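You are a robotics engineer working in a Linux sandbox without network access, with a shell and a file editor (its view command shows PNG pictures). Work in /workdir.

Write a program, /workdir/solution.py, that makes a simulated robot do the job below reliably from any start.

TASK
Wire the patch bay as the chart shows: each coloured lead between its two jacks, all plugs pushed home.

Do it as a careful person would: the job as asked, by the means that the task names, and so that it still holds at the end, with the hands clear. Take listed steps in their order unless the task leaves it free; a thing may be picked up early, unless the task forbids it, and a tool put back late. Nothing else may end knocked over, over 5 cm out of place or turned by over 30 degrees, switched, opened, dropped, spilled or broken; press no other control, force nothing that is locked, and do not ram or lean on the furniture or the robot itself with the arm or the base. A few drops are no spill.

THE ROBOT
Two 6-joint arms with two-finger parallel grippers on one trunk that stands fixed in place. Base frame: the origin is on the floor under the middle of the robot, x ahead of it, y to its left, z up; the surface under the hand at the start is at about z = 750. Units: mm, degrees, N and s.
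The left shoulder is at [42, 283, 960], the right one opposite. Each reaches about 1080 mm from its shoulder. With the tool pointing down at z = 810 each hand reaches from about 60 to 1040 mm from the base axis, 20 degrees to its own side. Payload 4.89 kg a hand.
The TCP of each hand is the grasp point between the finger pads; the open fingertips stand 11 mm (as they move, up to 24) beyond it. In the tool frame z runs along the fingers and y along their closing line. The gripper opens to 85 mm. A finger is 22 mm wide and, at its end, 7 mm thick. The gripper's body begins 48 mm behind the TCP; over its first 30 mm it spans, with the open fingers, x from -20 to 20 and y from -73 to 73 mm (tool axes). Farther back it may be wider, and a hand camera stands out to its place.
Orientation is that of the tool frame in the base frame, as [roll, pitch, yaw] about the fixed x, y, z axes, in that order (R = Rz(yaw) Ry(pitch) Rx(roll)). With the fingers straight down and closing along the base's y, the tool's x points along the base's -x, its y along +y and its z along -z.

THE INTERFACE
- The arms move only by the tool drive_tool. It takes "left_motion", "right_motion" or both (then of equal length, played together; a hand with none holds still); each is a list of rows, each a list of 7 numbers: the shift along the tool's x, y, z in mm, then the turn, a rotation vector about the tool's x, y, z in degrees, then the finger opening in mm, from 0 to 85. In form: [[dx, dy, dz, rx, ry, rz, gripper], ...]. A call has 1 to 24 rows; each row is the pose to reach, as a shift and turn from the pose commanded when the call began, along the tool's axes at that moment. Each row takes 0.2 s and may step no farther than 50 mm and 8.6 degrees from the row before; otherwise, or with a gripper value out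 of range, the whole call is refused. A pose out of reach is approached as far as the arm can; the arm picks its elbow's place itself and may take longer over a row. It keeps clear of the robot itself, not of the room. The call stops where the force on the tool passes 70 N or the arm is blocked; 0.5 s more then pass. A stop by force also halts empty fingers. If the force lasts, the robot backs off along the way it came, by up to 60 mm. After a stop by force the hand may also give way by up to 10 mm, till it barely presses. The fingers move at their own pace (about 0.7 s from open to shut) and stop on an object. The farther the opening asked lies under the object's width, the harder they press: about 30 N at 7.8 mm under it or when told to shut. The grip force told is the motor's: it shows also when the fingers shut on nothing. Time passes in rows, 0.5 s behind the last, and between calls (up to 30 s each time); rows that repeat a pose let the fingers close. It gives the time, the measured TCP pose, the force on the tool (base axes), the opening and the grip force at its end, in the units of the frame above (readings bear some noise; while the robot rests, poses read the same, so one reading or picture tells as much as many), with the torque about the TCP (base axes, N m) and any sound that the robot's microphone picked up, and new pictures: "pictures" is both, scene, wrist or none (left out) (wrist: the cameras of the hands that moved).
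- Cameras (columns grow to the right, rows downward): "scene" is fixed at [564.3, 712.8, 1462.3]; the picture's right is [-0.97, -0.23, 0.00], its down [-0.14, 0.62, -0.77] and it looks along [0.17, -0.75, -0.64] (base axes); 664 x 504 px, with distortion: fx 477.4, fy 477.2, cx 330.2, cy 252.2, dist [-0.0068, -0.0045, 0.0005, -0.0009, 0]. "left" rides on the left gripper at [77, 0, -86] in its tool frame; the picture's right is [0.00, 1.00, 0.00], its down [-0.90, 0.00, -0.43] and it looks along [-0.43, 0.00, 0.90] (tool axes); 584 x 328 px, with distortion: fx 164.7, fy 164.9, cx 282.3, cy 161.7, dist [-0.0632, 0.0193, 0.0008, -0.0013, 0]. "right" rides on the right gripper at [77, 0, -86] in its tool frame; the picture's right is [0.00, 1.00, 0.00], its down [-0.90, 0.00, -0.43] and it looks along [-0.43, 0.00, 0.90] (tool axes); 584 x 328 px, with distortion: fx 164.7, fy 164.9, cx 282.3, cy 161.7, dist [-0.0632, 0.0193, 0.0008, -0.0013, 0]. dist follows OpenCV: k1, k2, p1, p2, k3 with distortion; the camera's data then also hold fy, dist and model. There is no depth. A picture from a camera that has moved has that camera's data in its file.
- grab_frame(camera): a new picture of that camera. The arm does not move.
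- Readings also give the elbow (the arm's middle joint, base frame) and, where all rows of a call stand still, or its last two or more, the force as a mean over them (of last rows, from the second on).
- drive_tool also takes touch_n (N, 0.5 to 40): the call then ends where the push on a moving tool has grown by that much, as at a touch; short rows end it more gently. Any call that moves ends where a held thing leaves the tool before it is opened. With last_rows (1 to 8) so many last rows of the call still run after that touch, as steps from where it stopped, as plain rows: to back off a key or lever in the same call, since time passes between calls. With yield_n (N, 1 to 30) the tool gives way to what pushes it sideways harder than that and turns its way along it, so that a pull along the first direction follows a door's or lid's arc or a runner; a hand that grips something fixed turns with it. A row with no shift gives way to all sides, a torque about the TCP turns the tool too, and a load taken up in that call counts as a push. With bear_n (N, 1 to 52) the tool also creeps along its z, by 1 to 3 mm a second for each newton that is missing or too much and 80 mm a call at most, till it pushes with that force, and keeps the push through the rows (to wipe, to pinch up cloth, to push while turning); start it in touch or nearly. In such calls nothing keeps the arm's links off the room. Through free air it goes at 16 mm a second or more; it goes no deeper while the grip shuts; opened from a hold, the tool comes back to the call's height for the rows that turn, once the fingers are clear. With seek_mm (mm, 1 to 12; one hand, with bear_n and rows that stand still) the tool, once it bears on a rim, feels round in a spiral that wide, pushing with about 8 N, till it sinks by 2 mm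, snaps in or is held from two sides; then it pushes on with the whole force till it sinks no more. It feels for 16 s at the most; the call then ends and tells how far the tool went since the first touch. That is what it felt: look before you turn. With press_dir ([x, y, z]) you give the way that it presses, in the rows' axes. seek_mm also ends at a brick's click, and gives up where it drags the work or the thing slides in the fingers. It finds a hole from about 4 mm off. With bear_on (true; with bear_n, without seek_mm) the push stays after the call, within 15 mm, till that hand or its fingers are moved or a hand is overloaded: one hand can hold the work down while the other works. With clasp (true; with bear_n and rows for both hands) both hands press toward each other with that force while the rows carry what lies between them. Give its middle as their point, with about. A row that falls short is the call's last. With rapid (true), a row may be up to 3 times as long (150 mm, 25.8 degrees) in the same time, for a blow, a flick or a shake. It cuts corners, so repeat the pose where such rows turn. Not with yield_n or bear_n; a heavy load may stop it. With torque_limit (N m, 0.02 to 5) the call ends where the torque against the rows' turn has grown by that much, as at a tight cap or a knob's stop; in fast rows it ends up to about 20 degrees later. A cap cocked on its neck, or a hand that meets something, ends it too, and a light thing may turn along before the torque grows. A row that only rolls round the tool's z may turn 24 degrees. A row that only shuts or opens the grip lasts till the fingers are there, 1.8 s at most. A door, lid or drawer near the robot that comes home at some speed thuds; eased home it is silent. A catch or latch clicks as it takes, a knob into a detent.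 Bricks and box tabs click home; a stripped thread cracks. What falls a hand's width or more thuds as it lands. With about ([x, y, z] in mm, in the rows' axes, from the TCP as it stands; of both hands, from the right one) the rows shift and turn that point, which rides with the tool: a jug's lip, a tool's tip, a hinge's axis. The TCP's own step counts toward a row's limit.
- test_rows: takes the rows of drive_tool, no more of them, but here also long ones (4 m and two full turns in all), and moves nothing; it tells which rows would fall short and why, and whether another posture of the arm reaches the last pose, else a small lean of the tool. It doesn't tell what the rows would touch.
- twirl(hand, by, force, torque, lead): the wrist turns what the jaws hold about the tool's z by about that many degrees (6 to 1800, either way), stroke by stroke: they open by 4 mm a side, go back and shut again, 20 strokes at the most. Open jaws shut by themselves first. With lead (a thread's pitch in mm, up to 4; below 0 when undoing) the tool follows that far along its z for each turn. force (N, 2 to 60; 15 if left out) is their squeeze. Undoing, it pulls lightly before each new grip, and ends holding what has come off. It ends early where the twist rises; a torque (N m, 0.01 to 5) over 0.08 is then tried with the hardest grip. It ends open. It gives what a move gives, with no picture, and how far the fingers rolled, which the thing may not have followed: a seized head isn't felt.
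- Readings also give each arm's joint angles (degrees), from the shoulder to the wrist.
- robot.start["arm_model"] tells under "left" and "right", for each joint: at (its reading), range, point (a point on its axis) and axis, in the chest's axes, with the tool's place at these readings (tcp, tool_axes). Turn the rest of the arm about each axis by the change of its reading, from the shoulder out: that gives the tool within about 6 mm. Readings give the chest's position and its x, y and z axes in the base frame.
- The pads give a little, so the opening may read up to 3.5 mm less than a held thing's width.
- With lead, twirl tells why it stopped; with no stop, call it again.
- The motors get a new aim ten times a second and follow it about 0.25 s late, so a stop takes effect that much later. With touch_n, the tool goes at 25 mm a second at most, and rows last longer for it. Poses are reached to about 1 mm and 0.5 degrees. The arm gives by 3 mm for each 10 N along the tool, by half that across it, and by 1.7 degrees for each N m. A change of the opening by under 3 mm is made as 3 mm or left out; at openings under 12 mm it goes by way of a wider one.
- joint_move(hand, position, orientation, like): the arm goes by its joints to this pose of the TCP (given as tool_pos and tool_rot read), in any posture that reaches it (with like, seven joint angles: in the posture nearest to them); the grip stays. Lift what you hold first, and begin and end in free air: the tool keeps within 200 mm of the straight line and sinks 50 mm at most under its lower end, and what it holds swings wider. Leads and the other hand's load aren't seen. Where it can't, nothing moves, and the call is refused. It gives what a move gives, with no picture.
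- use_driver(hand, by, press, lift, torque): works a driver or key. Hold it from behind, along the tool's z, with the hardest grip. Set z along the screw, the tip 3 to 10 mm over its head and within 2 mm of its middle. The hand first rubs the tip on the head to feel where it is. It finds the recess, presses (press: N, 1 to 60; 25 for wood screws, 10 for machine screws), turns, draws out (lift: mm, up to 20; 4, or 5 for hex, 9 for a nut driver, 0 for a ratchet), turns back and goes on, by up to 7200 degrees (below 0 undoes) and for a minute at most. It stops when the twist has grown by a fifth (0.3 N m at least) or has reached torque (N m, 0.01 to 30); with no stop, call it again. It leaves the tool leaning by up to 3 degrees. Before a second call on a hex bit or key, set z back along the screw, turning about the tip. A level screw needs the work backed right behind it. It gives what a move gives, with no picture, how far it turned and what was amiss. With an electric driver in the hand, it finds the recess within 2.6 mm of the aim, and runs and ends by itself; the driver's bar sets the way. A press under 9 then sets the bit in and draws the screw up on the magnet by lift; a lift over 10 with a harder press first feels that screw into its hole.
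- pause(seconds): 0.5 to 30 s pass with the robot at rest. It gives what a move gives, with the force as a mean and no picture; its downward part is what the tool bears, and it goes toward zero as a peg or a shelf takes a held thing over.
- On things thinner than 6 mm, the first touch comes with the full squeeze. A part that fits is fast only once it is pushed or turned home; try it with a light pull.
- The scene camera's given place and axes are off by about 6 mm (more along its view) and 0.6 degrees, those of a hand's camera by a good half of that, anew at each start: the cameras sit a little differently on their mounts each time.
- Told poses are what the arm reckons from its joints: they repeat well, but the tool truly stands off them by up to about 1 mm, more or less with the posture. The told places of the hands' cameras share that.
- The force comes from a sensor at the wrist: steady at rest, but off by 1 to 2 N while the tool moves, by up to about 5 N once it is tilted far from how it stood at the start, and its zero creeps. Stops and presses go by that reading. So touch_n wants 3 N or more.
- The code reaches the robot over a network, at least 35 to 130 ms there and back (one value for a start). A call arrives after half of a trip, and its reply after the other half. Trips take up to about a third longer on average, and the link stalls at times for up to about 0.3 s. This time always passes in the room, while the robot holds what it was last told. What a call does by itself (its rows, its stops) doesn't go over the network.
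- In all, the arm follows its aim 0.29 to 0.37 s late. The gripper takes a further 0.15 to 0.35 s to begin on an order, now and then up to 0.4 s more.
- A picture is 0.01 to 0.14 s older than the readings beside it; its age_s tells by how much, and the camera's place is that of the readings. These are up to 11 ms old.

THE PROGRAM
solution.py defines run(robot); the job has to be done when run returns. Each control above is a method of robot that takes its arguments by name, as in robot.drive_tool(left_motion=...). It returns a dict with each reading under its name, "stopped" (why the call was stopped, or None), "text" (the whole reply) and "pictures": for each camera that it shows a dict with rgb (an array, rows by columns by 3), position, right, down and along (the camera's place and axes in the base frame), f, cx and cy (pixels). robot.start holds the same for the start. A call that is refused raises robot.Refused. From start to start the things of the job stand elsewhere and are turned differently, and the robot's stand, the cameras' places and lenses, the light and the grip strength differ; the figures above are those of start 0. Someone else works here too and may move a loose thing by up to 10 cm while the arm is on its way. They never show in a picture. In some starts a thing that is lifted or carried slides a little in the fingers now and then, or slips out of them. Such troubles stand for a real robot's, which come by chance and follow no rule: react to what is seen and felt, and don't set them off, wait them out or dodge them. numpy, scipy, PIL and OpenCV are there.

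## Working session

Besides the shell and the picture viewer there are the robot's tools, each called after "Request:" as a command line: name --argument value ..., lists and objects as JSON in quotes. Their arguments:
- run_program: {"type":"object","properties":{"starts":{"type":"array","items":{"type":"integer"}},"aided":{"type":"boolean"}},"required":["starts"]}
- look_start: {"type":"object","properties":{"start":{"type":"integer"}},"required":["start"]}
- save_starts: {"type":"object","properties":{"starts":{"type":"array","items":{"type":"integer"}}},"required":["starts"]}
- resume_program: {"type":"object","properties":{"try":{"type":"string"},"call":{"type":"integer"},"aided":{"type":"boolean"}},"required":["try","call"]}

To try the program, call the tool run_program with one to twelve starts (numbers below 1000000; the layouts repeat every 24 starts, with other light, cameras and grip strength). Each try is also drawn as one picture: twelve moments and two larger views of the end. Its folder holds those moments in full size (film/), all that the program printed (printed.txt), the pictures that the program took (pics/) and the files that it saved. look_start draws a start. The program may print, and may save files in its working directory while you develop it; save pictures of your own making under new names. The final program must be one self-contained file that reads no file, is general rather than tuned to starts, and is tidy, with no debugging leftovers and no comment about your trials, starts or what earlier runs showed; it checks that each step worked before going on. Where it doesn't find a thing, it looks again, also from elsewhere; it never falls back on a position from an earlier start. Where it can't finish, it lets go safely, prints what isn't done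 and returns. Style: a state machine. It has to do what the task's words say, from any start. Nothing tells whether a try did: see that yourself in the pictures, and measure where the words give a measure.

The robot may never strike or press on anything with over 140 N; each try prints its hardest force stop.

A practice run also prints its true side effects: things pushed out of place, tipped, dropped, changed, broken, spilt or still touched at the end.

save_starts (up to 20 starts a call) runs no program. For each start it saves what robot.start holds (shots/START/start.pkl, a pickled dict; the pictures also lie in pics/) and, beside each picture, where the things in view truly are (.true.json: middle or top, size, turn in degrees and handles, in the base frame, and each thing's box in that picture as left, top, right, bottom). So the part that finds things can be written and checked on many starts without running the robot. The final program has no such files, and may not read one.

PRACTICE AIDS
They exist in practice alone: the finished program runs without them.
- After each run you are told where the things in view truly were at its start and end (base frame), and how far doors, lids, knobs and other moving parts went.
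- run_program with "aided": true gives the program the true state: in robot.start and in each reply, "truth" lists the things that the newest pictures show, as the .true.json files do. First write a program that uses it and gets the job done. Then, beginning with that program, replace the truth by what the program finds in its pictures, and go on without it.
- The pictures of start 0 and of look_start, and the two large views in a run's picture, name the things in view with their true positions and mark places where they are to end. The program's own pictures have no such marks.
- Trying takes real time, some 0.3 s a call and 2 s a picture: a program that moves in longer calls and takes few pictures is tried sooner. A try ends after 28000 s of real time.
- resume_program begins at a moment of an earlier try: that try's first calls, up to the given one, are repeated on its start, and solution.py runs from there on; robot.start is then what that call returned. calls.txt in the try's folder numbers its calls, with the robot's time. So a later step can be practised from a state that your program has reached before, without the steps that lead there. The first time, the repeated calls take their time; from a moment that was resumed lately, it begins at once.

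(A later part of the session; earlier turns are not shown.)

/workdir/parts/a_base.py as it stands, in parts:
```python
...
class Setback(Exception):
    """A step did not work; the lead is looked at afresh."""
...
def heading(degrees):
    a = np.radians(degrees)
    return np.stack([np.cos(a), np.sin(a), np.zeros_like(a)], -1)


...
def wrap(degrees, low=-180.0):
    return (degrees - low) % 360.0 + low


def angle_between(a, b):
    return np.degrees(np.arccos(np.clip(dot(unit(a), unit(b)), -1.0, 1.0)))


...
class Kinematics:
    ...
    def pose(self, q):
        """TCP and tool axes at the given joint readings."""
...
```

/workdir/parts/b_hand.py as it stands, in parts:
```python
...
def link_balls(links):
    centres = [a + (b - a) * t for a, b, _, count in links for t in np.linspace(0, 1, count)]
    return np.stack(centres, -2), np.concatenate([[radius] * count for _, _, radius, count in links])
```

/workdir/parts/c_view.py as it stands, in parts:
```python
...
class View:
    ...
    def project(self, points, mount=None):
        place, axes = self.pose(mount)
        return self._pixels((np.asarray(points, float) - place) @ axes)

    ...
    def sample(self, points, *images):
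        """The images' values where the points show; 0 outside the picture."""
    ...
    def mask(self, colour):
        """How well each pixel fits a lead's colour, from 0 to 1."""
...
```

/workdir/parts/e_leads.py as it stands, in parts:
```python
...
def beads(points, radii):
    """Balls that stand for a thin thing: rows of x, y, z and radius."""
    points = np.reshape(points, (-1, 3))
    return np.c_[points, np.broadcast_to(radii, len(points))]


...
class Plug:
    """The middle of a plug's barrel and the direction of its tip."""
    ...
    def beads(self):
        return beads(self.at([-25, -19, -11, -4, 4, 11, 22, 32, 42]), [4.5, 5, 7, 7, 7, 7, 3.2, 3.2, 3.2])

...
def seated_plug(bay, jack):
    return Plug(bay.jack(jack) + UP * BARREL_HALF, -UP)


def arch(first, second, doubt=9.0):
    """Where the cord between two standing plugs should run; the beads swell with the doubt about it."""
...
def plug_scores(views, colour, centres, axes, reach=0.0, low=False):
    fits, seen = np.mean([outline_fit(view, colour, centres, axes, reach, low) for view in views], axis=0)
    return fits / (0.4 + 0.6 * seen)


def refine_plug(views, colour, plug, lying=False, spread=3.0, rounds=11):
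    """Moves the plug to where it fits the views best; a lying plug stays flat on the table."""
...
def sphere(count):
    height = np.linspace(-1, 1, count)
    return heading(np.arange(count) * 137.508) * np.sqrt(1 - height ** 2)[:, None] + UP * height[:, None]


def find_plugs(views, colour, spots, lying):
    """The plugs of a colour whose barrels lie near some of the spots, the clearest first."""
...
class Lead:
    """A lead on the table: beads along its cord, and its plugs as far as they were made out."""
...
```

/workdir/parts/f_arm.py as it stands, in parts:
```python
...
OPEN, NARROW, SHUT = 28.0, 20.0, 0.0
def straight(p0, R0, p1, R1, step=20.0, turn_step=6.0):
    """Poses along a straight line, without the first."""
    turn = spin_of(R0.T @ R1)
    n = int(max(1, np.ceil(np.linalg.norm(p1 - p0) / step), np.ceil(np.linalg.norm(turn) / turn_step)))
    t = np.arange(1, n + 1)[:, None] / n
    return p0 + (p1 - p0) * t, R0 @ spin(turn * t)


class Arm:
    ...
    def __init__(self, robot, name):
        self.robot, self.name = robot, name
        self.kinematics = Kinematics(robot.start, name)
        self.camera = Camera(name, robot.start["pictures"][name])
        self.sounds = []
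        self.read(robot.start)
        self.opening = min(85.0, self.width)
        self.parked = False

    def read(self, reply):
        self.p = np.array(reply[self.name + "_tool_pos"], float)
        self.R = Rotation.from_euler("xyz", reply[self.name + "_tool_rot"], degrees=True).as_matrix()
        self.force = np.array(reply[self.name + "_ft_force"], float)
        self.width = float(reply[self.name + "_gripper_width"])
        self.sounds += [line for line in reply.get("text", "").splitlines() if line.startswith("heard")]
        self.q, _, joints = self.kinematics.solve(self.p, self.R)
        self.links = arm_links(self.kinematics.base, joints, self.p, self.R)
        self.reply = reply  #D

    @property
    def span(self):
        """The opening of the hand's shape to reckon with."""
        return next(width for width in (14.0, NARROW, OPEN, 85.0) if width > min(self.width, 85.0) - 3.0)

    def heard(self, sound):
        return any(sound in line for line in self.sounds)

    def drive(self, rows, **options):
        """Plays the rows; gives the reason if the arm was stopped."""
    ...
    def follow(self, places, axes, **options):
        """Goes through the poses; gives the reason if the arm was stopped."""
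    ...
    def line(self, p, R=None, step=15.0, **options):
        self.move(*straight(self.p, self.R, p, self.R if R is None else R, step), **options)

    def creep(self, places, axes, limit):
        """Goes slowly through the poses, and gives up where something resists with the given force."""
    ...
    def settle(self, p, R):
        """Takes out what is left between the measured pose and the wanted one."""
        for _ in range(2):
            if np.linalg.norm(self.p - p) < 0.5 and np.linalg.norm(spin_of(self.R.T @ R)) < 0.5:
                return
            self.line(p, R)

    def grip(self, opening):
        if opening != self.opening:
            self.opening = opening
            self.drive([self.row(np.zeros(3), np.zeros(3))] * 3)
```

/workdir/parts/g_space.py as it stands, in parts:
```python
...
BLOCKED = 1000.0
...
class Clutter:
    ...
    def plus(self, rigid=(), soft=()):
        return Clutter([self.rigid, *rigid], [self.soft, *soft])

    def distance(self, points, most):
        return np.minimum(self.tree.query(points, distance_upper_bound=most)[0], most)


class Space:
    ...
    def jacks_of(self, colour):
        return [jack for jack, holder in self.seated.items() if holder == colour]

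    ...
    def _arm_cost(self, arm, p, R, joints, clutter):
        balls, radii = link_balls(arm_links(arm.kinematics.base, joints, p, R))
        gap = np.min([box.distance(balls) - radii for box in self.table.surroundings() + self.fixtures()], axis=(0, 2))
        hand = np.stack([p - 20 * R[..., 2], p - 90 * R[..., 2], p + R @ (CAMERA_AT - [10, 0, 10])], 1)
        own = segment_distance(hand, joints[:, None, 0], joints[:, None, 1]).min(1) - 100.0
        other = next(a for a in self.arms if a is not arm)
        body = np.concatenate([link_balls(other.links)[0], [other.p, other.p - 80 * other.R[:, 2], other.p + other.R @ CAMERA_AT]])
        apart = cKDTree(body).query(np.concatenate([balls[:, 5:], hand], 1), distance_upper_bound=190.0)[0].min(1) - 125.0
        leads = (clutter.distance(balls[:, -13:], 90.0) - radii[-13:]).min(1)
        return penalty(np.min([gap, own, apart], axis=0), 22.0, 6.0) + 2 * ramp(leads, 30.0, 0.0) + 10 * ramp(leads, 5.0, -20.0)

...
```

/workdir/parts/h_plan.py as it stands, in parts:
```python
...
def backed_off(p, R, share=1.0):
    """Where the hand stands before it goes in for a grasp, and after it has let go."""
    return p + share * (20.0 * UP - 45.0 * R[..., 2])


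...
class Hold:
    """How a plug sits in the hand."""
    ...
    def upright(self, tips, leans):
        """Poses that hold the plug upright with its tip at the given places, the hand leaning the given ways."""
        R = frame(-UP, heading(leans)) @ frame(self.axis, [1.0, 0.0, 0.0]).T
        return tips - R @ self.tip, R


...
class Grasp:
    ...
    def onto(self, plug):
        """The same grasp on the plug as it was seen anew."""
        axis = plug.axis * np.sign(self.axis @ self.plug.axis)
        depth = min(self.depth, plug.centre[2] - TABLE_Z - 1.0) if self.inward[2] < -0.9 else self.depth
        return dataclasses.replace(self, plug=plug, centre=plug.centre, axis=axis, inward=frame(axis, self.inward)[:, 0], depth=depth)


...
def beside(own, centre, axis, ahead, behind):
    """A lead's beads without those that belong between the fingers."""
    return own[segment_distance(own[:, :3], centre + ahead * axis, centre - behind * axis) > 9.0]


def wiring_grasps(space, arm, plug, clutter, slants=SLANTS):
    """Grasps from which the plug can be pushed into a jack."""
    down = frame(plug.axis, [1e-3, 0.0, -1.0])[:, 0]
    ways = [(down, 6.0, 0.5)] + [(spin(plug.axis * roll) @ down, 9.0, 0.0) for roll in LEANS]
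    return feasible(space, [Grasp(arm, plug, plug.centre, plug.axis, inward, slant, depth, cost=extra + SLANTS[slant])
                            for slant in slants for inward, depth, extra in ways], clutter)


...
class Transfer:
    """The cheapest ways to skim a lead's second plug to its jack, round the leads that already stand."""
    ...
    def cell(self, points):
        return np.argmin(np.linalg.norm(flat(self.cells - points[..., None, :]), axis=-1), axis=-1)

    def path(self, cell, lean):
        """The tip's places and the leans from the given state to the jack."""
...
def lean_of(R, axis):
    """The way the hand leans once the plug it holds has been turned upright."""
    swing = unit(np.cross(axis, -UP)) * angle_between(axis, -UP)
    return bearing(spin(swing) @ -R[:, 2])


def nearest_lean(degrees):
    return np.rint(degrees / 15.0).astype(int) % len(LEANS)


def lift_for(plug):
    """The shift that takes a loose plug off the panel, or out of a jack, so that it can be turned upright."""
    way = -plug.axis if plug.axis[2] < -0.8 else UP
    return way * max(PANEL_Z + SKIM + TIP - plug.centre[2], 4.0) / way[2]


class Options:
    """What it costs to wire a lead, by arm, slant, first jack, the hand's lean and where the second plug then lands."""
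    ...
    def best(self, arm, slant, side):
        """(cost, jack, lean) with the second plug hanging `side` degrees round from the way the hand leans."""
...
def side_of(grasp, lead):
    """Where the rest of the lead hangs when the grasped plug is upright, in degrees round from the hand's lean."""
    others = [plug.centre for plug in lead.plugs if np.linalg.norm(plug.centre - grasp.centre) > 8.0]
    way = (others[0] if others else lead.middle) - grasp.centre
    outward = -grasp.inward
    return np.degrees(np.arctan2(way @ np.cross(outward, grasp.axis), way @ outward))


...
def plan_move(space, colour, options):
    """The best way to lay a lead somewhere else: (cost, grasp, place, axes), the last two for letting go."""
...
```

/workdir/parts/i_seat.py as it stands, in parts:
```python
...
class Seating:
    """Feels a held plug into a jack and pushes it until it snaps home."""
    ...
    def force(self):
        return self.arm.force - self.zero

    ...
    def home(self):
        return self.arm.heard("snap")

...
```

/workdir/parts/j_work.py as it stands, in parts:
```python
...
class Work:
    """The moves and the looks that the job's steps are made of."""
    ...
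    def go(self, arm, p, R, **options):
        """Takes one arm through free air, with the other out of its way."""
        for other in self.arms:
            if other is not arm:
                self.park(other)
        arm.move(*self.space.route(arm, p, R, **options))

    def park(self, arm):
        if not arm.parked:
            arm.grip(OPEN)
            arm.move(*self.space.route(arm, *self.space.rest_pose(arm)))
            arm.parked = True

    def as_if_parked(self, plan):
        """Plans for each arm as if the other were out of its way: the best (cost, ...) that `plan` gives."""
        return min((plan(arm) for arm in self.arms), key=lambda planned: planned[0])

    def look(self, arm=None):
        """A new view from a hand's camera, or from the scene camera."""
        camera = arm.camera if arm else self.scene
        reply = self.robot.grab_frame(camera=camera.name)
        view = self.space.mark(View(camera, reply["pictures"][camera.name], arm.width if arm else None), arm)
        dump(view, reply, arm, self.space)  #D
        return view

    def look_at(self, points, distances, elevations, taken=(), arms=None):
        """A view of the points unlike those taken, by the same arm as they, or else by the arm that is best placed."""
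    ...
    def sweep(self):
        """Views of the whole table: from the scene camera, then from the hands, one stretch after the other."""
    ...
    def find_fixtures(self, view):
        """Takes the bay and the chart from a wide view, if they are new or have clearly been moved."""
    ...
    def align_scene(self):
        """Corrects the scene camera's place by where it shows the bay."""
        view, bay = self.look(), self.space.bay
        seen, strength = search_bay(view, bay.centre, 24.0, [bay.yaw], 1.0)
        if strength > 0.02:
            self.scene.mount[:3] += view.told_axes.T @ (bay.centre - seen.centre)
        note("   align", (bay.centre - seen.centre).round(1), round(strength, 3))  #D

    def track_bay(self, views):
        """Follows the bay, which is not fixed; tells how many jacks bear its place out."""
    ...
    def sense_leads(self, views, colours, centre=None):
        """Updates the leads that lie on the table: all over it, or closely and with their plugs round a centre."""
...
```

```bash
cd /workdir && python3 - <<'E'
f='parts/j_work.py'; s=open(f).read()
a=s.index("    def as_if_parked"); b=s.index("    def look(self")
s=s[:a]+s[b:]
s=s.replace("            arm.parked = True\n","            arm.stand_by()\n            arm.parked = True\n")
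open(f,'w').write(s)
f='parts/f_arm.py'; s=open(f).read()
s=s.replace("""        self.parked = False

    def read""","""        self.parked = False
        self.stand_by()

    def read""")
s=s.replace("""    @property
    def span""","""    def stand_by(self):
        \"\"\"Notes the room that the arm takes up here, where it waits whenever the other one works.\"\"\"
        hand = [self.p, self.p - 80 * self.R[:, 2], self.p + self.R @ CAMERA_AT]
        self.waiting = cKDTree(np.concatenate([link_balls(self.links)[0], hand]))

    @property
    def span""")
open(f,'w').write(s)
f='parts/g_space.py'; s=open(f).read()
s=s.replace("""        body = np.concatenate([link_balls(other.links)[0], [other.p, other.p - 80 * other.R[:, 2], other.p + other.R @ CAMERA_AT]])
        apart = cKDTree(body).query(""","""        apart = other.waiting.query(""")
open(f,'w').write(s)
E
cat > parts/k_job.py <<'E'


# -------------------------------------------------------------------- the job

class Job:
    """The state machine. Each state does one step, checks it and returns the next state."""
    SETBACKS_A_ROUND, ROUNDS, MOVES_A_LEAD = 5, 2, 3

    def __init__(self, robot):
        self.work = Work(robot)
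        self.space, self.arms = self.work.space, self.work.arms
        self.wiring = {}
        self.colour = None
        self.setbacks, self.moves = collections.Counter(), collections.Counter()
        self.views = []
        self.grasp = self.hold = self.put_back = None
        self.jack = self.lean = None

    def run(self):
        state = self.survey
        while state is not None:
            note("STATE", getattr(state, "func", state).__name__, self.colour)  #D
            try:
                state = state()
            except Setback as setback:
                print(f"Setback ({self.colour or 'survey'}): {setback}")
                note("SETBACK", setback)  #D
                self.setbacks[self.colour] += 1
                state = self.recover if self.setbacks[self.colour] < 3 * self.ROUNDS * self.SETBACKS_A_ROUND else self.finish

    def open_jacks(self, colour):
        return [jack for jack in self.wiring[colour] if jack not in self.space.seated]

    def unstarted(self):
        return [colour for colour in self.wiring if not self.space.jacks_of(colour)]

    # .................................................................. survey

    def survey(self):
        """Finds the bay and the chart, and reads the chart twice alike."""
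        readings = []
        for view in self.work.sweep():
            self.work.find_fixtures(view)
            reading = self.space.chart and self.space.chart.read(view)
            if reading and reading in readings and self.space.bay:
                self.wiring = reading
                note(reading)  #D
                return self.calibrate
            readings.append(reading)
        raise Setback("the bay or the chart could not be made out")

    def calibrate(self):
        failures = []
        for arm in self.arms[::-1]:
            try:
                self.work.calibrate(arm)
            except Setback as setback:
                failures.append(setback)
        if len(failures) == len(self.arms):
            self.wiring = {}
            raise failures[0]
        for arm in self.arms:
            self.work.park(arm)
        self.work.align_scene()
        return self.choose_lead

    def choose_lead(self):
        """Takes the leads from left to right, so that the hand has the empty part of the bay to lean over."""
        rounds = {colour: self.setbacks[colour] // self.SETBACKS_A_ROUND for colour in self.wiring if self.open_jacks(colour)}
        waiting = [colour for colour in rounds if rounds[colour] < self.ROUNDS]
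        if not waiting:
            return self.inspect
        self.colour = min(waiting, key=lambda colour: (rounds[colour], min(self.wiring[colour])))
        view = self.work.look()
        self.work.find_fixtures(view)
        self.work.sense_leads([view], self.unstarted())
        return self.find_second if self.space.jacks_of(self.colour) else self.find_lead

    # ..................................................... a lead on the table

    def study(self, colour):
        """Looks at a lead on the table, and at its neighbours, from three sides."""
        self.views = []
        for distances in ((230.0, 280.0, 340.0), (170.0, 210.0, 270.0), (170.0, 210.0, 270.0)):
            if colour not in self.space.lying:
                raise Setback(f"the {colour} lead is not where it was")
            lead = self.space.lying[colour]
            self.views.append(self.work.look_at(lead.beads[:, :3], distances, (42.0, 56.0, 70.0, 84.0), self.views))
            self.work.sense_leads(self.views, self.unstarted(), lead.middle)
        if colour not in self.space.lying:
            raise Setback(f"the {colour} lead is not where it was")

    def find_lead(self):
        if self.colour not in self.space.lying:
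            for view in self.work.sweep():
                self.work.sense_leads([view], self.unstarted())
                if self.colour in self.space.lying:
                    break
        self.study(self.colour)
        return self.plan_lead

    def plan_lead(self):
        """Wires the lead from where it lies, unless it or a lead on top of it had better be laid elsewhere first."""
        space, colour = self.space, self.colour
        lead, options = space.lying[colour], Options(space, colour, self.wiring[colour])
        plans = [(BLOCKED, None, None, None)]
        for arm, plug in itertools.product(self.arms, lead.plugs):
            clutter = space.clutter(colour).plus([beside(lead.beads, plug.centre, plug.axis, TIP, 60.0)])
            for grasp in wiring_grasps(space, arm, plug, clutter):
                cost, jack, lean = options.best(arm, grasp.slant, side_of(grasp, lead))
                plans.append((grasp.cost + cost, grasp, jack, lean))
        cost, grasp, jack, lean = min(plans, key=lambda plan: plan[0])
        least = min(options.best(arm, slant, side)[0] + SLANTS[slant] for arm in self.arms for slant in SLANTS for side in (-90, 90))
        note("  direct", round(cost, 1), "least", round(least, 1), grasp and (grasp.arm.name, grasp.slant, round(grasp.cost, 1), grasp.inward.round(1)), jack, lean)  #D
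        if cost > least + 6.0 and self.moves[colour] < self.MOVES_A_LEAD or cost >= BLOCKED:
            move_cost, *move = plan_move(space, colour, options)
            note("  move", round(move_cost, 1))  #D
            if move_cost < min(cost, BLOCKED) and self.moves[colour] < 3 * self.MOVES_A_LEAD:
                return functools.partial(self.move_lead, colour, *move)
        if cost >= BLOCKED:
            raise Setback("the lead cannot be taken hold of")
        self.jack, self.lean = jack, lean
        return functools.partial(self.take_first, grasp)

    def pinch(self, grasp, colour):
        """Goes in, with a last look on the way, and shuts the fingers."""
        arm, (p, R) = grasp.arm, grasp.pose()
        arm.grip(OPEN)
        self.work.go(arm, backed_off(p, R), R)
        arm.grip(grasp.opening)
        view = self.work.look(arm)
        if grasp.plug:
            lying = grasp.plug.centre[2] < LYING_Z + 0.1
            plug = refine_plug([view] + ([] if lying else self.views), colour, grasp.plug, lying, 2.5)
            still_there = plug_scores([view], colour, plug.centre[None], plug.axis[None], 2.0, lying)[0]
            note("   last look", (plug.centre - grasp.plug.centre).round(1), round(angle_between(plug.axis, grasp.plug.axis), 1), round(still_there, 2), "|", against(plug, view, colour))  #D
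            if still_there < 0.3 or np.linalg.norm(plug.centre - grasp.plug.centre) > 7.0:
                raise Setback("the plug is not where it was")
            grasp = grasp.onto(plug)
            p, R = grasp.pose()
        elif view.sample(grasp.centre + 3.0 * sphere(20), view.mask(colour)).max() < 0.5:
            raise Setback("the cord is not where it was")
        self.grasp = grasp
        arm.creep([backed_off(p, R, share) for share in (0.85, 0.65, 0.45, 0.3, 0.15, 0.0)], [R] * 6, 8.0)
        arm.settle(p, R)
        arm.grip(SHUT)
        note("   width", arm.width, arm.reply[arm.name + "_grasp_force"], (arm.p - p).round(1), arm.force.round(1))  #D
        low, high = (10.0, 16.0) if grasp.plug else (1.2, 10.0)
        if not low < arm.width < high:
            raise Setback(f"the fingers stopped at {arm.width:.0f} mm")
        self.hold = Hold(grasp.slant, grasp.depth)

    def lift_lead(self, colour):
        """Lifts the pinched lead off the table; gives its beads in tool axes, with how far each may sag."""
        arm, lead = self.grasp.arm, self.space.lying.pop(colour)
        points = lead.beads[::2, :3]
        load = beads((points - arm.p) @ arm.R, np.minimum(np.linalg.norm(points - self.grasp.centre, axis=1), 70.0))
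        self.put_back = (arm.p + 1.5 * UP, arm.R)
        arm.line(arm.p + 30.0 * UP, step=8.0)
        arm.line(arm.p + 80.0 * UP)
        return load

    def lay_down(self, p, R, load=NO_BEADS):
        arm = self.grasp.arm
        self.work.go(arm, p + 110.0 * UP, R, load=load, pace=0.7)
        self.work.look(arm)  #D
        arm.line(p + 15.0 * UP)
        arm.follow(*straight(arm.p, arm.R, p, R, 4.0), touch_n=6.0)
        self.let_go(OPEN)

    def let_go(self, opening):
        arm = self.grasp.arm
        self.grasp = self.hold = self.put_back = None
        arm.grip(opening)
        arm.line(backed_off(arm.p, arm.R), step=12.0)

    def move_lead(self, colour, grasp, p, R):
        note("  grasp", grasp.arm.name, "plug" if grasp.plug else "cord", grasp.slant, grasp.mirrored, round(grasp.cost, 1), grasp.centre.round(), "to", p.round())  #D
        self.moves[colour] += 1
        lead = self.space.lying[colour]
        self.pinch(grasp, colour)
        arm = grasp.arm
        laid = beads(p + (lead.beads[:, :3] - arm.p) @ arm.R @ R.T, lead.beads[:, 3])
        self.lay_down(p, R, self.lift_lead(colour))
        self.space.lying[colour] = Lead(laid)
        return self.find_lead

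    def take_first(self, grasp):
        self.pinch(grasp, self.colour)
        arm, load = grasp.arm, self.lift_lead(self.colour)
        self.work.look(arm)  #D
        self.work.go(arm, *self.hold.upright(self.space.bay.jack(self.jack) + HOVER * UP, self.lean), load=load, pace=0.7)
        return self.seat_plug

    # ........................................................ plugs on the bay

    def seat_plug(self):
        arm, space = self.grasp.arm, self.space
        if self.work.track_bay([self.work.look(arm)]) < 2:
            note("   few jacks")  #D
        p, R = self.hold.upright(space.bay.jack(self.jack) + SKIM * UP, self.lean)
        arm.creep(*straight(arm.p, arm.R, p, R, 5.0), 9.0)
        self.work.track_bay([self.work.look(arm)])
        Seating(arm, self.hold, space.bay.jack(self.jack), self.lean).run()
        space.seated[self.jack] = self.colour
        space.loose.pop(self.colour, None)
        if self.open_jacks(self.colour):
            hanging = space.bay.jack(self.jack) + PLUG_GAP * heading(self.lean + self.side) + TIP * UP
            space.loose[self.colour] = Plug(hanging, -UP)
        arm.sounds.clear()
        self.let_go(NARROW)
        self.work.look(arm)  #D
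        return self.find_second if self.open_jacks(self.colour) else self.choose_lead

    def find_second(self):
        """Finds the loose plug of a lead whose other plug is home."""
        space, colour = self.space, self.colour
        anchor = seated_plug(space.bay, space.jacks_of(colour)[0])
        spots = anchor.centre + np.mgrid[-120:121:5.0, -120:121:5.0, -62:66:5.0].reshape(3, -1).T
        spots = spots[(anchor.distance(spots) > 12.0) & (space.bay.box().distance(spots) > 4.0)]
        self.views, plug = [], space.loose.get(colour, anchor)
        for count in range(1, 7):
            points = np.concatenate([plug.at(np.array([-30.0, 0.0, 30.0])), anchor.at(np.array([0.0]))])
            clutter = space.clutter()
            self.views.append(self.work.look_at(points, (150.0, 185.0, 230.0), (30.0, 42.0, 54.0), self.views))
            self.work.track_bay(self.views)
            if count < 2:
                continue
            found = [p for p in find_plugs(self.views, colour, spots, False) if anchor.distance(p.centre) > 11.0]
            note("   second", [(p.centre - anchor.centre).round().tolist() + [round(p.score, 2), round(angle_between(p.axis, -UP))] for p in found], found and against(found[0], self.views[-1], colour))  #D
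            if found:
                steady = np.linalg.norm(found[0].centre - plug.centre) < 4.0 and angle_between(found[0].axis, plug.axis) < 10.0
                plug = space.loose[colour] = found[0]
                show(self.views, space)  #D
                if steady and plug.score > 0.5:
                    return self.take_second
        raise Setback("the loose plug was not found")

    def take_second(self):
        """Takes the loose plug and skims it to its jack."""
        space, colour = self.space, self.colour
        plug, anchor, self.jack = space.loose[colour], space.jacks_of(colour)[0], self.open_jacks(colour)[0]
        first, others = seated_plug(space.bay, anchor), space.clutter(colour)
        clutter = others.plus([first.beads()[:6]], [beside(arch(first, plug), plug.centre, plug.axis, TIP, 50.0)])
        lifted = plug.centre + lift_for(plug)
        transfers = functools.lru_cache(maxsize=None)(lambda arm, slant: Transfer(space, arm, Hold(slant, 9.0), anchor, self.jack, others))
        plans = [(BLOCKED, None, None, None)]
        for arm in self.arms:
            for grasp in wiring_grasps(space, arm, plug, clutter):
                transfer = transfers(arm, grasp.slant)
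                state = transfer.cell(lifted), nearest_lean(lean_of(grasp.pose()[1], plug.axis))
                plans.append((grasp.cost + transfer.to_go[state] + 2.0 * arm.parked, grasp, transfer, state))
        cost, grasp, transfer, state = min(plans, key=lambda plan: plan[0])
        if grasp is None:
            raise Setback("the loose plug cannot be brought to its jack")
        tips, leans = transfer.path(*state)
        note("  second plan", round(cost, 1), grasp.arm.name, grasp.slant, round(grasp.cost, 1), grasp.opening, "leans", wrap(leans - space.bay.yaw).round().tolist(), ((tips - space.bay.jack(anchor)) @ space.bay.axes)[:, :2].round().tolist())  #D
        self.pinch(grasp, colour)
        arm, self.lean = grasp.arm, leans[-1]
        arm.line(arm.p + lift_for(plug), step=5.0)
        places, axes = self.hold.upright(tips, leans)
        poses = [straight(*a, *b, 8.0, 5.0) for a, b in itertools.pairwise([(arm.p, arm.R), *zip(places, axes)])]
        arm.creep(*map(np.concatenate, zip(*poses)), 10.0)
        return self.seat_plug

    # ................................................................ the end

    def recover(self):
        """Puts down what the hand holds and draws back, so that the lead can be looked at afresh."""
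        if self.grasp is not None:
            arm, put_back = self.grasp.arm, self.put_back
            self.put_back = None
            if put_back is not None and arm.width > 1.2:
                arm.line(arm.p + UP * np.clip(PANEL_Z + HOVER + TIP - arm.p[2], 1.0, 110.0), step=8.0)
                self.lay_down(*put_back)
            else:
                self.let_go(OPEN)
        if self.wiring:
            return self.choose_lead
        return self.survey if self.setbacks[None] < 3 else self.finish

    def inspect(self):
        return self.finish

    def finish(self):
        for arm in self.arms:
            try:
                self.work.park(arm)
            except Setback as setback:
                print(f"The {arm.name} arm is not drawn back: {setback}")
        if not self.wiring:
            print("Not done: the bay or the chart could not be made out, so no lead is wired.")
        for colour in self.wiring:
            for row, column in self.open_jacks(colour):
                print(f"Not done: the {colour} plug in {('OUT', 'IN')[row]} jack {column + 1}.")
        return None


def run(robot):
    watch(robot)  #D
    Job(robot).run()
E
python3 - <<'E'
f='/workdir/parts/k_job.py'; s=open(f).read()
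s=s.replace("self.jack = self.lean = None","self.jack = self.lean = self.side = None")
s=s.replace("        self.jack, self.lean = jack, lean\n","        self.jack, self.lean, self.side = jack, lean, side_of(grasp, lead)\n")
s=s.replace("            clutter = space.clutter()\n","")
open(f,'w').write(s)
E
cat > devhead.py <<'E'


import pickle as _pk, time as _tm, os as _os, traceback as _tb
_D = {"t": 0.0, "n": 0, "log": None, "t0": _tm.time(), "calls": 0}
np.set_printoptions(suppress=True, linewidth=200, legacy="1.25") if np.__version__ >= "2" else np.set_printoptions(suppress=True, linewidth=200)
def note(*a):
    if _D["log"] is None: _D["log"] = open("log.txt", "w")
    print(f"[{_D['t']:6.1f} c{_D['calls']} p{_D['n']}]", *a, file=_D["log"], flush=True)
def watch(robot):
    for name in ("drive_tool", "grab_frame", "pause"):
        def wrapped(*a, _f=getattr(robot, name), **k):
            r = _f(*a, **k); _D["t"] = r.get("time_s", _D["t"]); _D["calls"] += 1
            if r.get("stopped") and "touch_n" not in k: note("    STOPPED", r["stopped"])
            return r
        setattr(robot, name, wrapped)
def _truth(truth, col):
    out = []
    for t in truth or []:
        if t["name"] == col + " plug":
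            y = np.radians(t["yaw"]); ti = np.radians(t["tilt"])
            a = np.array([np.sin(y) * np.sin(ti), -np.cos(y) * np.sin(ti), -np.cos(ti)])
            out.append((np.array(t["centre"]) - 9 * a, a))
    return out
def against(p, view, colour):
    truth = _truth(getattr(view, "truth", None), colour)
    if not truth: return "-"
    c, a = min(truth, key=lambda q: np.linalg.norm(q[0] - p.centre)); d = p.centre - c; al = d @ a
    return f"TRUE along {al:.1f} off {(d - al * a).round(1)} ang {angle_between(a, p.axis):.1f}"
def dump(view, reply, arm, space):
    _D["n"] += 1; view.n = _D["n"]; view.truth = reply.get("truth"); _os.makedirs("d", exist_ok=True)
    d = {k: v for k, v in reply["pictures"][view.camera.name].items() if k != "rgb"}
    d.update(truth=view.truth, cam=view.camera.name, mount=view.camera.mount.copy(), gain=view.camera.gain, mat_level=view.camera.mat_level,
             arms={a.name: (a.p, a.R, a.width) for a in space.arms}, seated=dict(space.seated),
             loose={c: (p.centre, p.axis) for c, p in space.loose.items()},
             lying={c: (l.cord, [(p.centre, p.axis) for p in l.plugs]) for c, l in space.lying.items()},
             bay=space.bay and (space.bay.centre, space.bay.yaw), chart=space.chart and (space.chart.foot, space.chart.yaw), table=vars(space.table))
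    _pk.dump(d, open(f"d/{view.n:03d}.pkl", "wb"))
    cv2.imwrite(f"d/{view.n:03d}.png", reply["pictures"][view.camera.name]["rgb"][..., ::-1])
def show(views, space):
    for v in views:
        im = np.ascontiguousarray((np.clip(v.rgb, 0, 1) * 255).astype(np.uint8)[..., ::-1])
        px = lambda p: tuple(np.clip(v.project(p), -5000, 5000).round().astype(int).tolist())
        ps = list(space.loose.values())
        for l in space.lying.values():
            for b in l.cord: cv2.circle(im, px(b[:3]), 1, (255, 0, 255), -1)
            ps += l.plugs
        for p in ps:
            cv2.line(im, px(p.at(-16.)), px(p.at(16.)), (255, 255, 0), 1); cv2.circle(im, px(p.at(TIP)), 2, (0, 255, 255), 1)
        cv2.imwrite(f"d/o{v.n:03d}.jpg", im)
E
cat > build.py <<'E'
import glob,sys,re
parts=[open(f).read() for f in sorted(glob.glob('/workdir/parts/*.py'))]
text=''.join(parts)
if 'final' in sys.argv:
    text=''.join(l for l in text.splitlines(True) if not l.rstrip().endswith('#D'))
else:
    text+=open('/workdir/devhead.py').read()
    for extra in sys.argv[1:]: text+='\n'+open(extra).read()
compile(text,'solution.py','exec')
open('/workdir/solution.py','w').write(text); print(len(text.splitlines()),'lines')
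E
python3 build.py; python3 --version; python3 -c "import numpy; print(numpy.__version__)"; python3 -m pyflakes solution.py 2>&1 | head
```

```text
2055 lines
Python 3.13.15
2.3.5
python3.13: No module named pyflakes
```

Request:
run_program --starts '[14,0]' --aided true

```text
start 14: the program ran to its end; ended at 2745 s after 1357 calls; force stops 0; side effects: none; picture: runs/010_start14/film.png
truly, at the start (base frame, mm): red lead middle [644.0, 108.0, 762.0]; red plug middle [643.0, 201.0, 757.0], turned 169.0 degrees; red plug middle [682.0, 194.0, 757.0], turned 169.0 degrees; blue lead middle [875.0, -563.0, 762.0]; blue plug middle [967.0, -580.0, 757.0], turned 67.0 degrees; blue plug middle [952.0, -617.0, 757.0], turned 68.0 degrees; yellow lead middle [700.0, -507.0, 762.0]; yellow plug middle [791.0, -490.0, 757.0], turned 89.0 degrees; yellow plug middle [792.0, -530.0, 757.0], turned 89.0 degrees; green lead middle [882.0, 253.0, 762.0]; green plug middle [790.0, 235.0, 757.0], turned -91.0 degrees; green plug middle [790.0, 275.0, 757.0], turned -91.0 degrees; white lead middle [872.0, 140.0, 762.0]; white plug middle [779.0, 131.0, 757.0], turned -95.0 degrees; white plug middle [782.0, 170.0, 757.0], turned -95.0 degrees; purple lead middle [628.0, -338.0, 762.0]
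truly, at the end (base frame, mm): red lead middle [833.0, -10.0, 896.0]; red plug middle [807.0, -61.0, 809.0], turned -109.0 degrees; red plug middle [865.0, 23.0, 809.0], turned -103.0 degrees; blue lead middle [661.0, 6.0, 762.0]; blue plug middle [644.0, -80.0, 757.0], turned 164.0 degrees; blue plug middle [629.0, -85.0, 757.0], turned 171.0 degrees; yellow lead middle [861.0, -64.0, 905.0]; yellow plug middle [871.0, -56.0, 810.0], turned 84.0 degrees; yellow plug middle [800.0, -37.0, 833.0], turned 77.0 degrees; green lead middle [902.0, -48.0, 831.0]; green plug middle [874.0, -96.0, 809.0], turned 86.0 degrees; green plug middle [818.0, 21.0, 809.0], turned -118.0 degrees; white lead middle [926.0, -94.0, 839.0]; white plug middle [877.0, -136.0, 809.0], turned 74.0 degrees; white plug middle [913.0, 8.0, 772.0], turned -120.0 degrees; purple lead middle [934.0, -228.0, 815.0]
loose plug was not found
Setback (white): the loose plug was not found
Setback (white): the loose plug was not found
Setback (purple): the loose plug cannot be brought to its jack
Setback (purple): the loose plug was not found
Setback (purple): the loose plug was not found
Setback (purple): the loose plug was not found
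Setback (purple): the loose plug was not found
Setback (orange): the loose plug was not found
Setback (blue): the lead cannot be taken hold of
Setback (blue): the lead cannot be taken hold of
Setback (blue): the lead cannot be taken hold of
Setback (blue): the lead cannot be taken hold of
Setback (blue): the lead cannot be taken hold of
Setback (yellow): the plug is not where it was
Setback (yellow): stopped in row 4 (left hand): the force on the tool changed by as much as was asked; the commanded pose now lies on the row's line, as far along as the tool got
Setback (yellow): stopped in row 3 (right hand): the force on the tool changed by as much as was asked; the commanded pose now lies on the row's line, as far along as the tool got
Setback (yellow): stopped in row 3 (right hand): the force on the tool changed by as much as was asked; the commanded pose now lies on the row's line, as far along as the tool got
Setback (yellow): stopped in row 3 (right hand): the force on the tool changed by as much as was asked; the commanded pose now lies on the row's line, as far along as the tool got
Setback (green): the loose plug cannot be brought to its jack
Setback (green): the loose plug was not found
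Setback (green): the loose plug cannot be brought to its jack
Setback (green): the loose plug cannot be brought to its jack
Setback (green): the loose plug cannot be brought to its jack
Setback (white): the loose plug was not found
Setback (white): the loose plug was not found
Setback (white): the loose plug was not found
Setback (white): the loose plug was not found
Setback (white): the loose plug was not found
Setback (purple): the loose plug cannot be brought to its jack
Setback (purple): the loose plug cannot be brought to its jack
Setback (purple): the loose plug cannot be brought to its jack
Setback (purple): the loose plug cannot be brought to its jack
Setback (purple): the loose plug cannot be brought to its jack
Not done: the blue plug in OUT jack 2.
Not done: the blue plug in IN jack 1.
Not done: the yellow plug in IN jack 4.
Not done: the green plug in IN jack 6.
Not done: the white plug in IN jack 5.
Not done: the purple plug in IN jack 8.

start 0: the program ran to its end; ended at 2105 s after 1106 calls; force stops 4, the hardest at 88 N; side effects: white patch a on the floor; white patch b on the floor; patch box was pushed out of place; picture: runs/010_start0/film.png
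truly, at the start (base frame, mm): red lead middle [697.0, 156.0, 762.0]; red plug middle [645.0, 232.0, 757.0], turned -157.0 degrees; red plug middle [681.0, 249.0, 757.0], turned -156.0 degrees; blue lead middle [847.0, -541.0, 756.0]; blue plug middle [940.0, -553.0, 757.0], turned 68.0 degrees; blue plug middle [927.0, -591.0, 757.0], turned 71.0 degrees; yellow lead middle [735.0, -526.0, 762.0]; yellow plug middle [820.0, -491.0, 757.0], turned 102.0 degrees; yellow plug middle [830.0, -523.0, 760.0], turned 96.0 degrees; green lead middle [882.0, 252.0, 762.0]; green plug middle [790.0, 235.0, 757.0], turned -91.0 degrees; green plug middle [790.0, 275.0, 757.0], turned -91.0 degrees; white lead middle [865.0, 190.0, 762.0]; white plug middle [785.0, 143.0, 757.0], turned -71.0 degrees; white plug middle [771.0, 180.0, 757.0], turned -71.0 degrees; purple lead middle [631.0, -415.0, 762.0]
truly, at the end (base frame, mm): red lead middle [751.0, 525.0, 850.0]; red plug middle [810.0, 493.0, 810.0], turned -54.0 degrees; red plug middle [768.0, 556.0, 814.0], turned -58.0 degrees; blue lead middle [766.0, 601.0, 860.0]; blue plug middle [808.0, 558.0, 810.0], turned 70.0 degrees; blue plug middle [708.0, 553.0, 775.0], turned 13.0 degrees; yellow lead middle [832.0, 608.0, 802.0]; yellow plug middle [848.0, 559.0, 810.0], turned 159.0 degrees; yellow plug middle [754.0, 686.0, 757.0], turned -154.0 degrees; green lead middle [839.0, 579.0, 843.0]; green plug middle [888.0, 561.0, 810.0], turned 177.0 degrees; green plug middle [845.0, 484.0, 810.0], turned 21.0 degrees; purple lead middle [642.0, -330.0, 762.0]; purple plug middle [673.0, -408.0, 757.0], turned -163.0 degrees; purple plug middle [666.0, -427.0, 757.0], turned -155.0 degrees; orange lead middle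 [1062.0, 562.0, 833.0]
rought to its jack
Setback (white): the lead cannot be taken hold of
Setback (white): the lead cannot be taken hold of
Setback (white): the lead cannot be taken hold of
Setback (white): the lead cannot be taken hold of
Setback (white): the lead cannot be taken hold of
Setback (purple): the lead cannot be taken hold of
Setback (purple): the lead cannot be taken hold of
Setback (purple): the lead cannot be taken hold of
Setback (purple): the lead cannot be taken hold of
Setback (purple): the lead cannot be taken hold of
Setback (blue): the plug is not where it was
Setback (blue): the arm fell short
Setback (blue): stopped in row 4 (left hand): the force on the tool passed its limit at 77 N (the readings are from after the stop); the commanded pose is now the measured one
Setback (blue): stopped in row 5 (left hand): the force on the tool passed its limit at 75 N (the readings are from after the stop); the commanded pose is now the measured one
Setback (blue): stopped in row 5 (left hand): the force on the tool passed its limit at 76 N (the readings are from after the stop); the commanded pose is now the measured one
Setback (yellow): stopped in row 4 (left hand): the force on the tool passed its limit at 88 N (the readings are from after the stop); the commanded pose is now the measured one
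Setback (yellow): the arm fell short
Setback (yellow): the loose plug was not found
Setback (yellow): the loose plug was not found
Setback (yellow): the loose plug was not found
Setback (green): the loose plug was not found
Setback (green): the loose plug was not found
Setback (green): the loose plug was not found
Setback (green): the loose plug was not found
Setback (green): the loose plug was not found
Setback (white): the lead cannot be taken hold of
Setback (white): the lead cannot be taken hold of
Setback (white): the lead cannot be taken hold of
Setback (white): the lead cannot be taken hold of
Setback (white): the lead cannot be taken hold of
Setback (purple): the lead cannot be taken hold of
Setback (purple): the lead cannot be taken hold of
Setback (purple): the lead cannot be taken hold of
Setback (purple): the lead cannot be taken hold of
Setback (purple): the lead cannot be taken hold of
Not done: the blue plug in IN jack 1.
Not done: the yellow plug in IN jack 4.
Not done: the green plug in IN jack 6.
Not done: the white plug in OUT jack 5.
Not done: the white plug in IN jack 5.
Not done: the purple plug in OUT jack 7.
Not done: the purple plug in IN jack 8.
```

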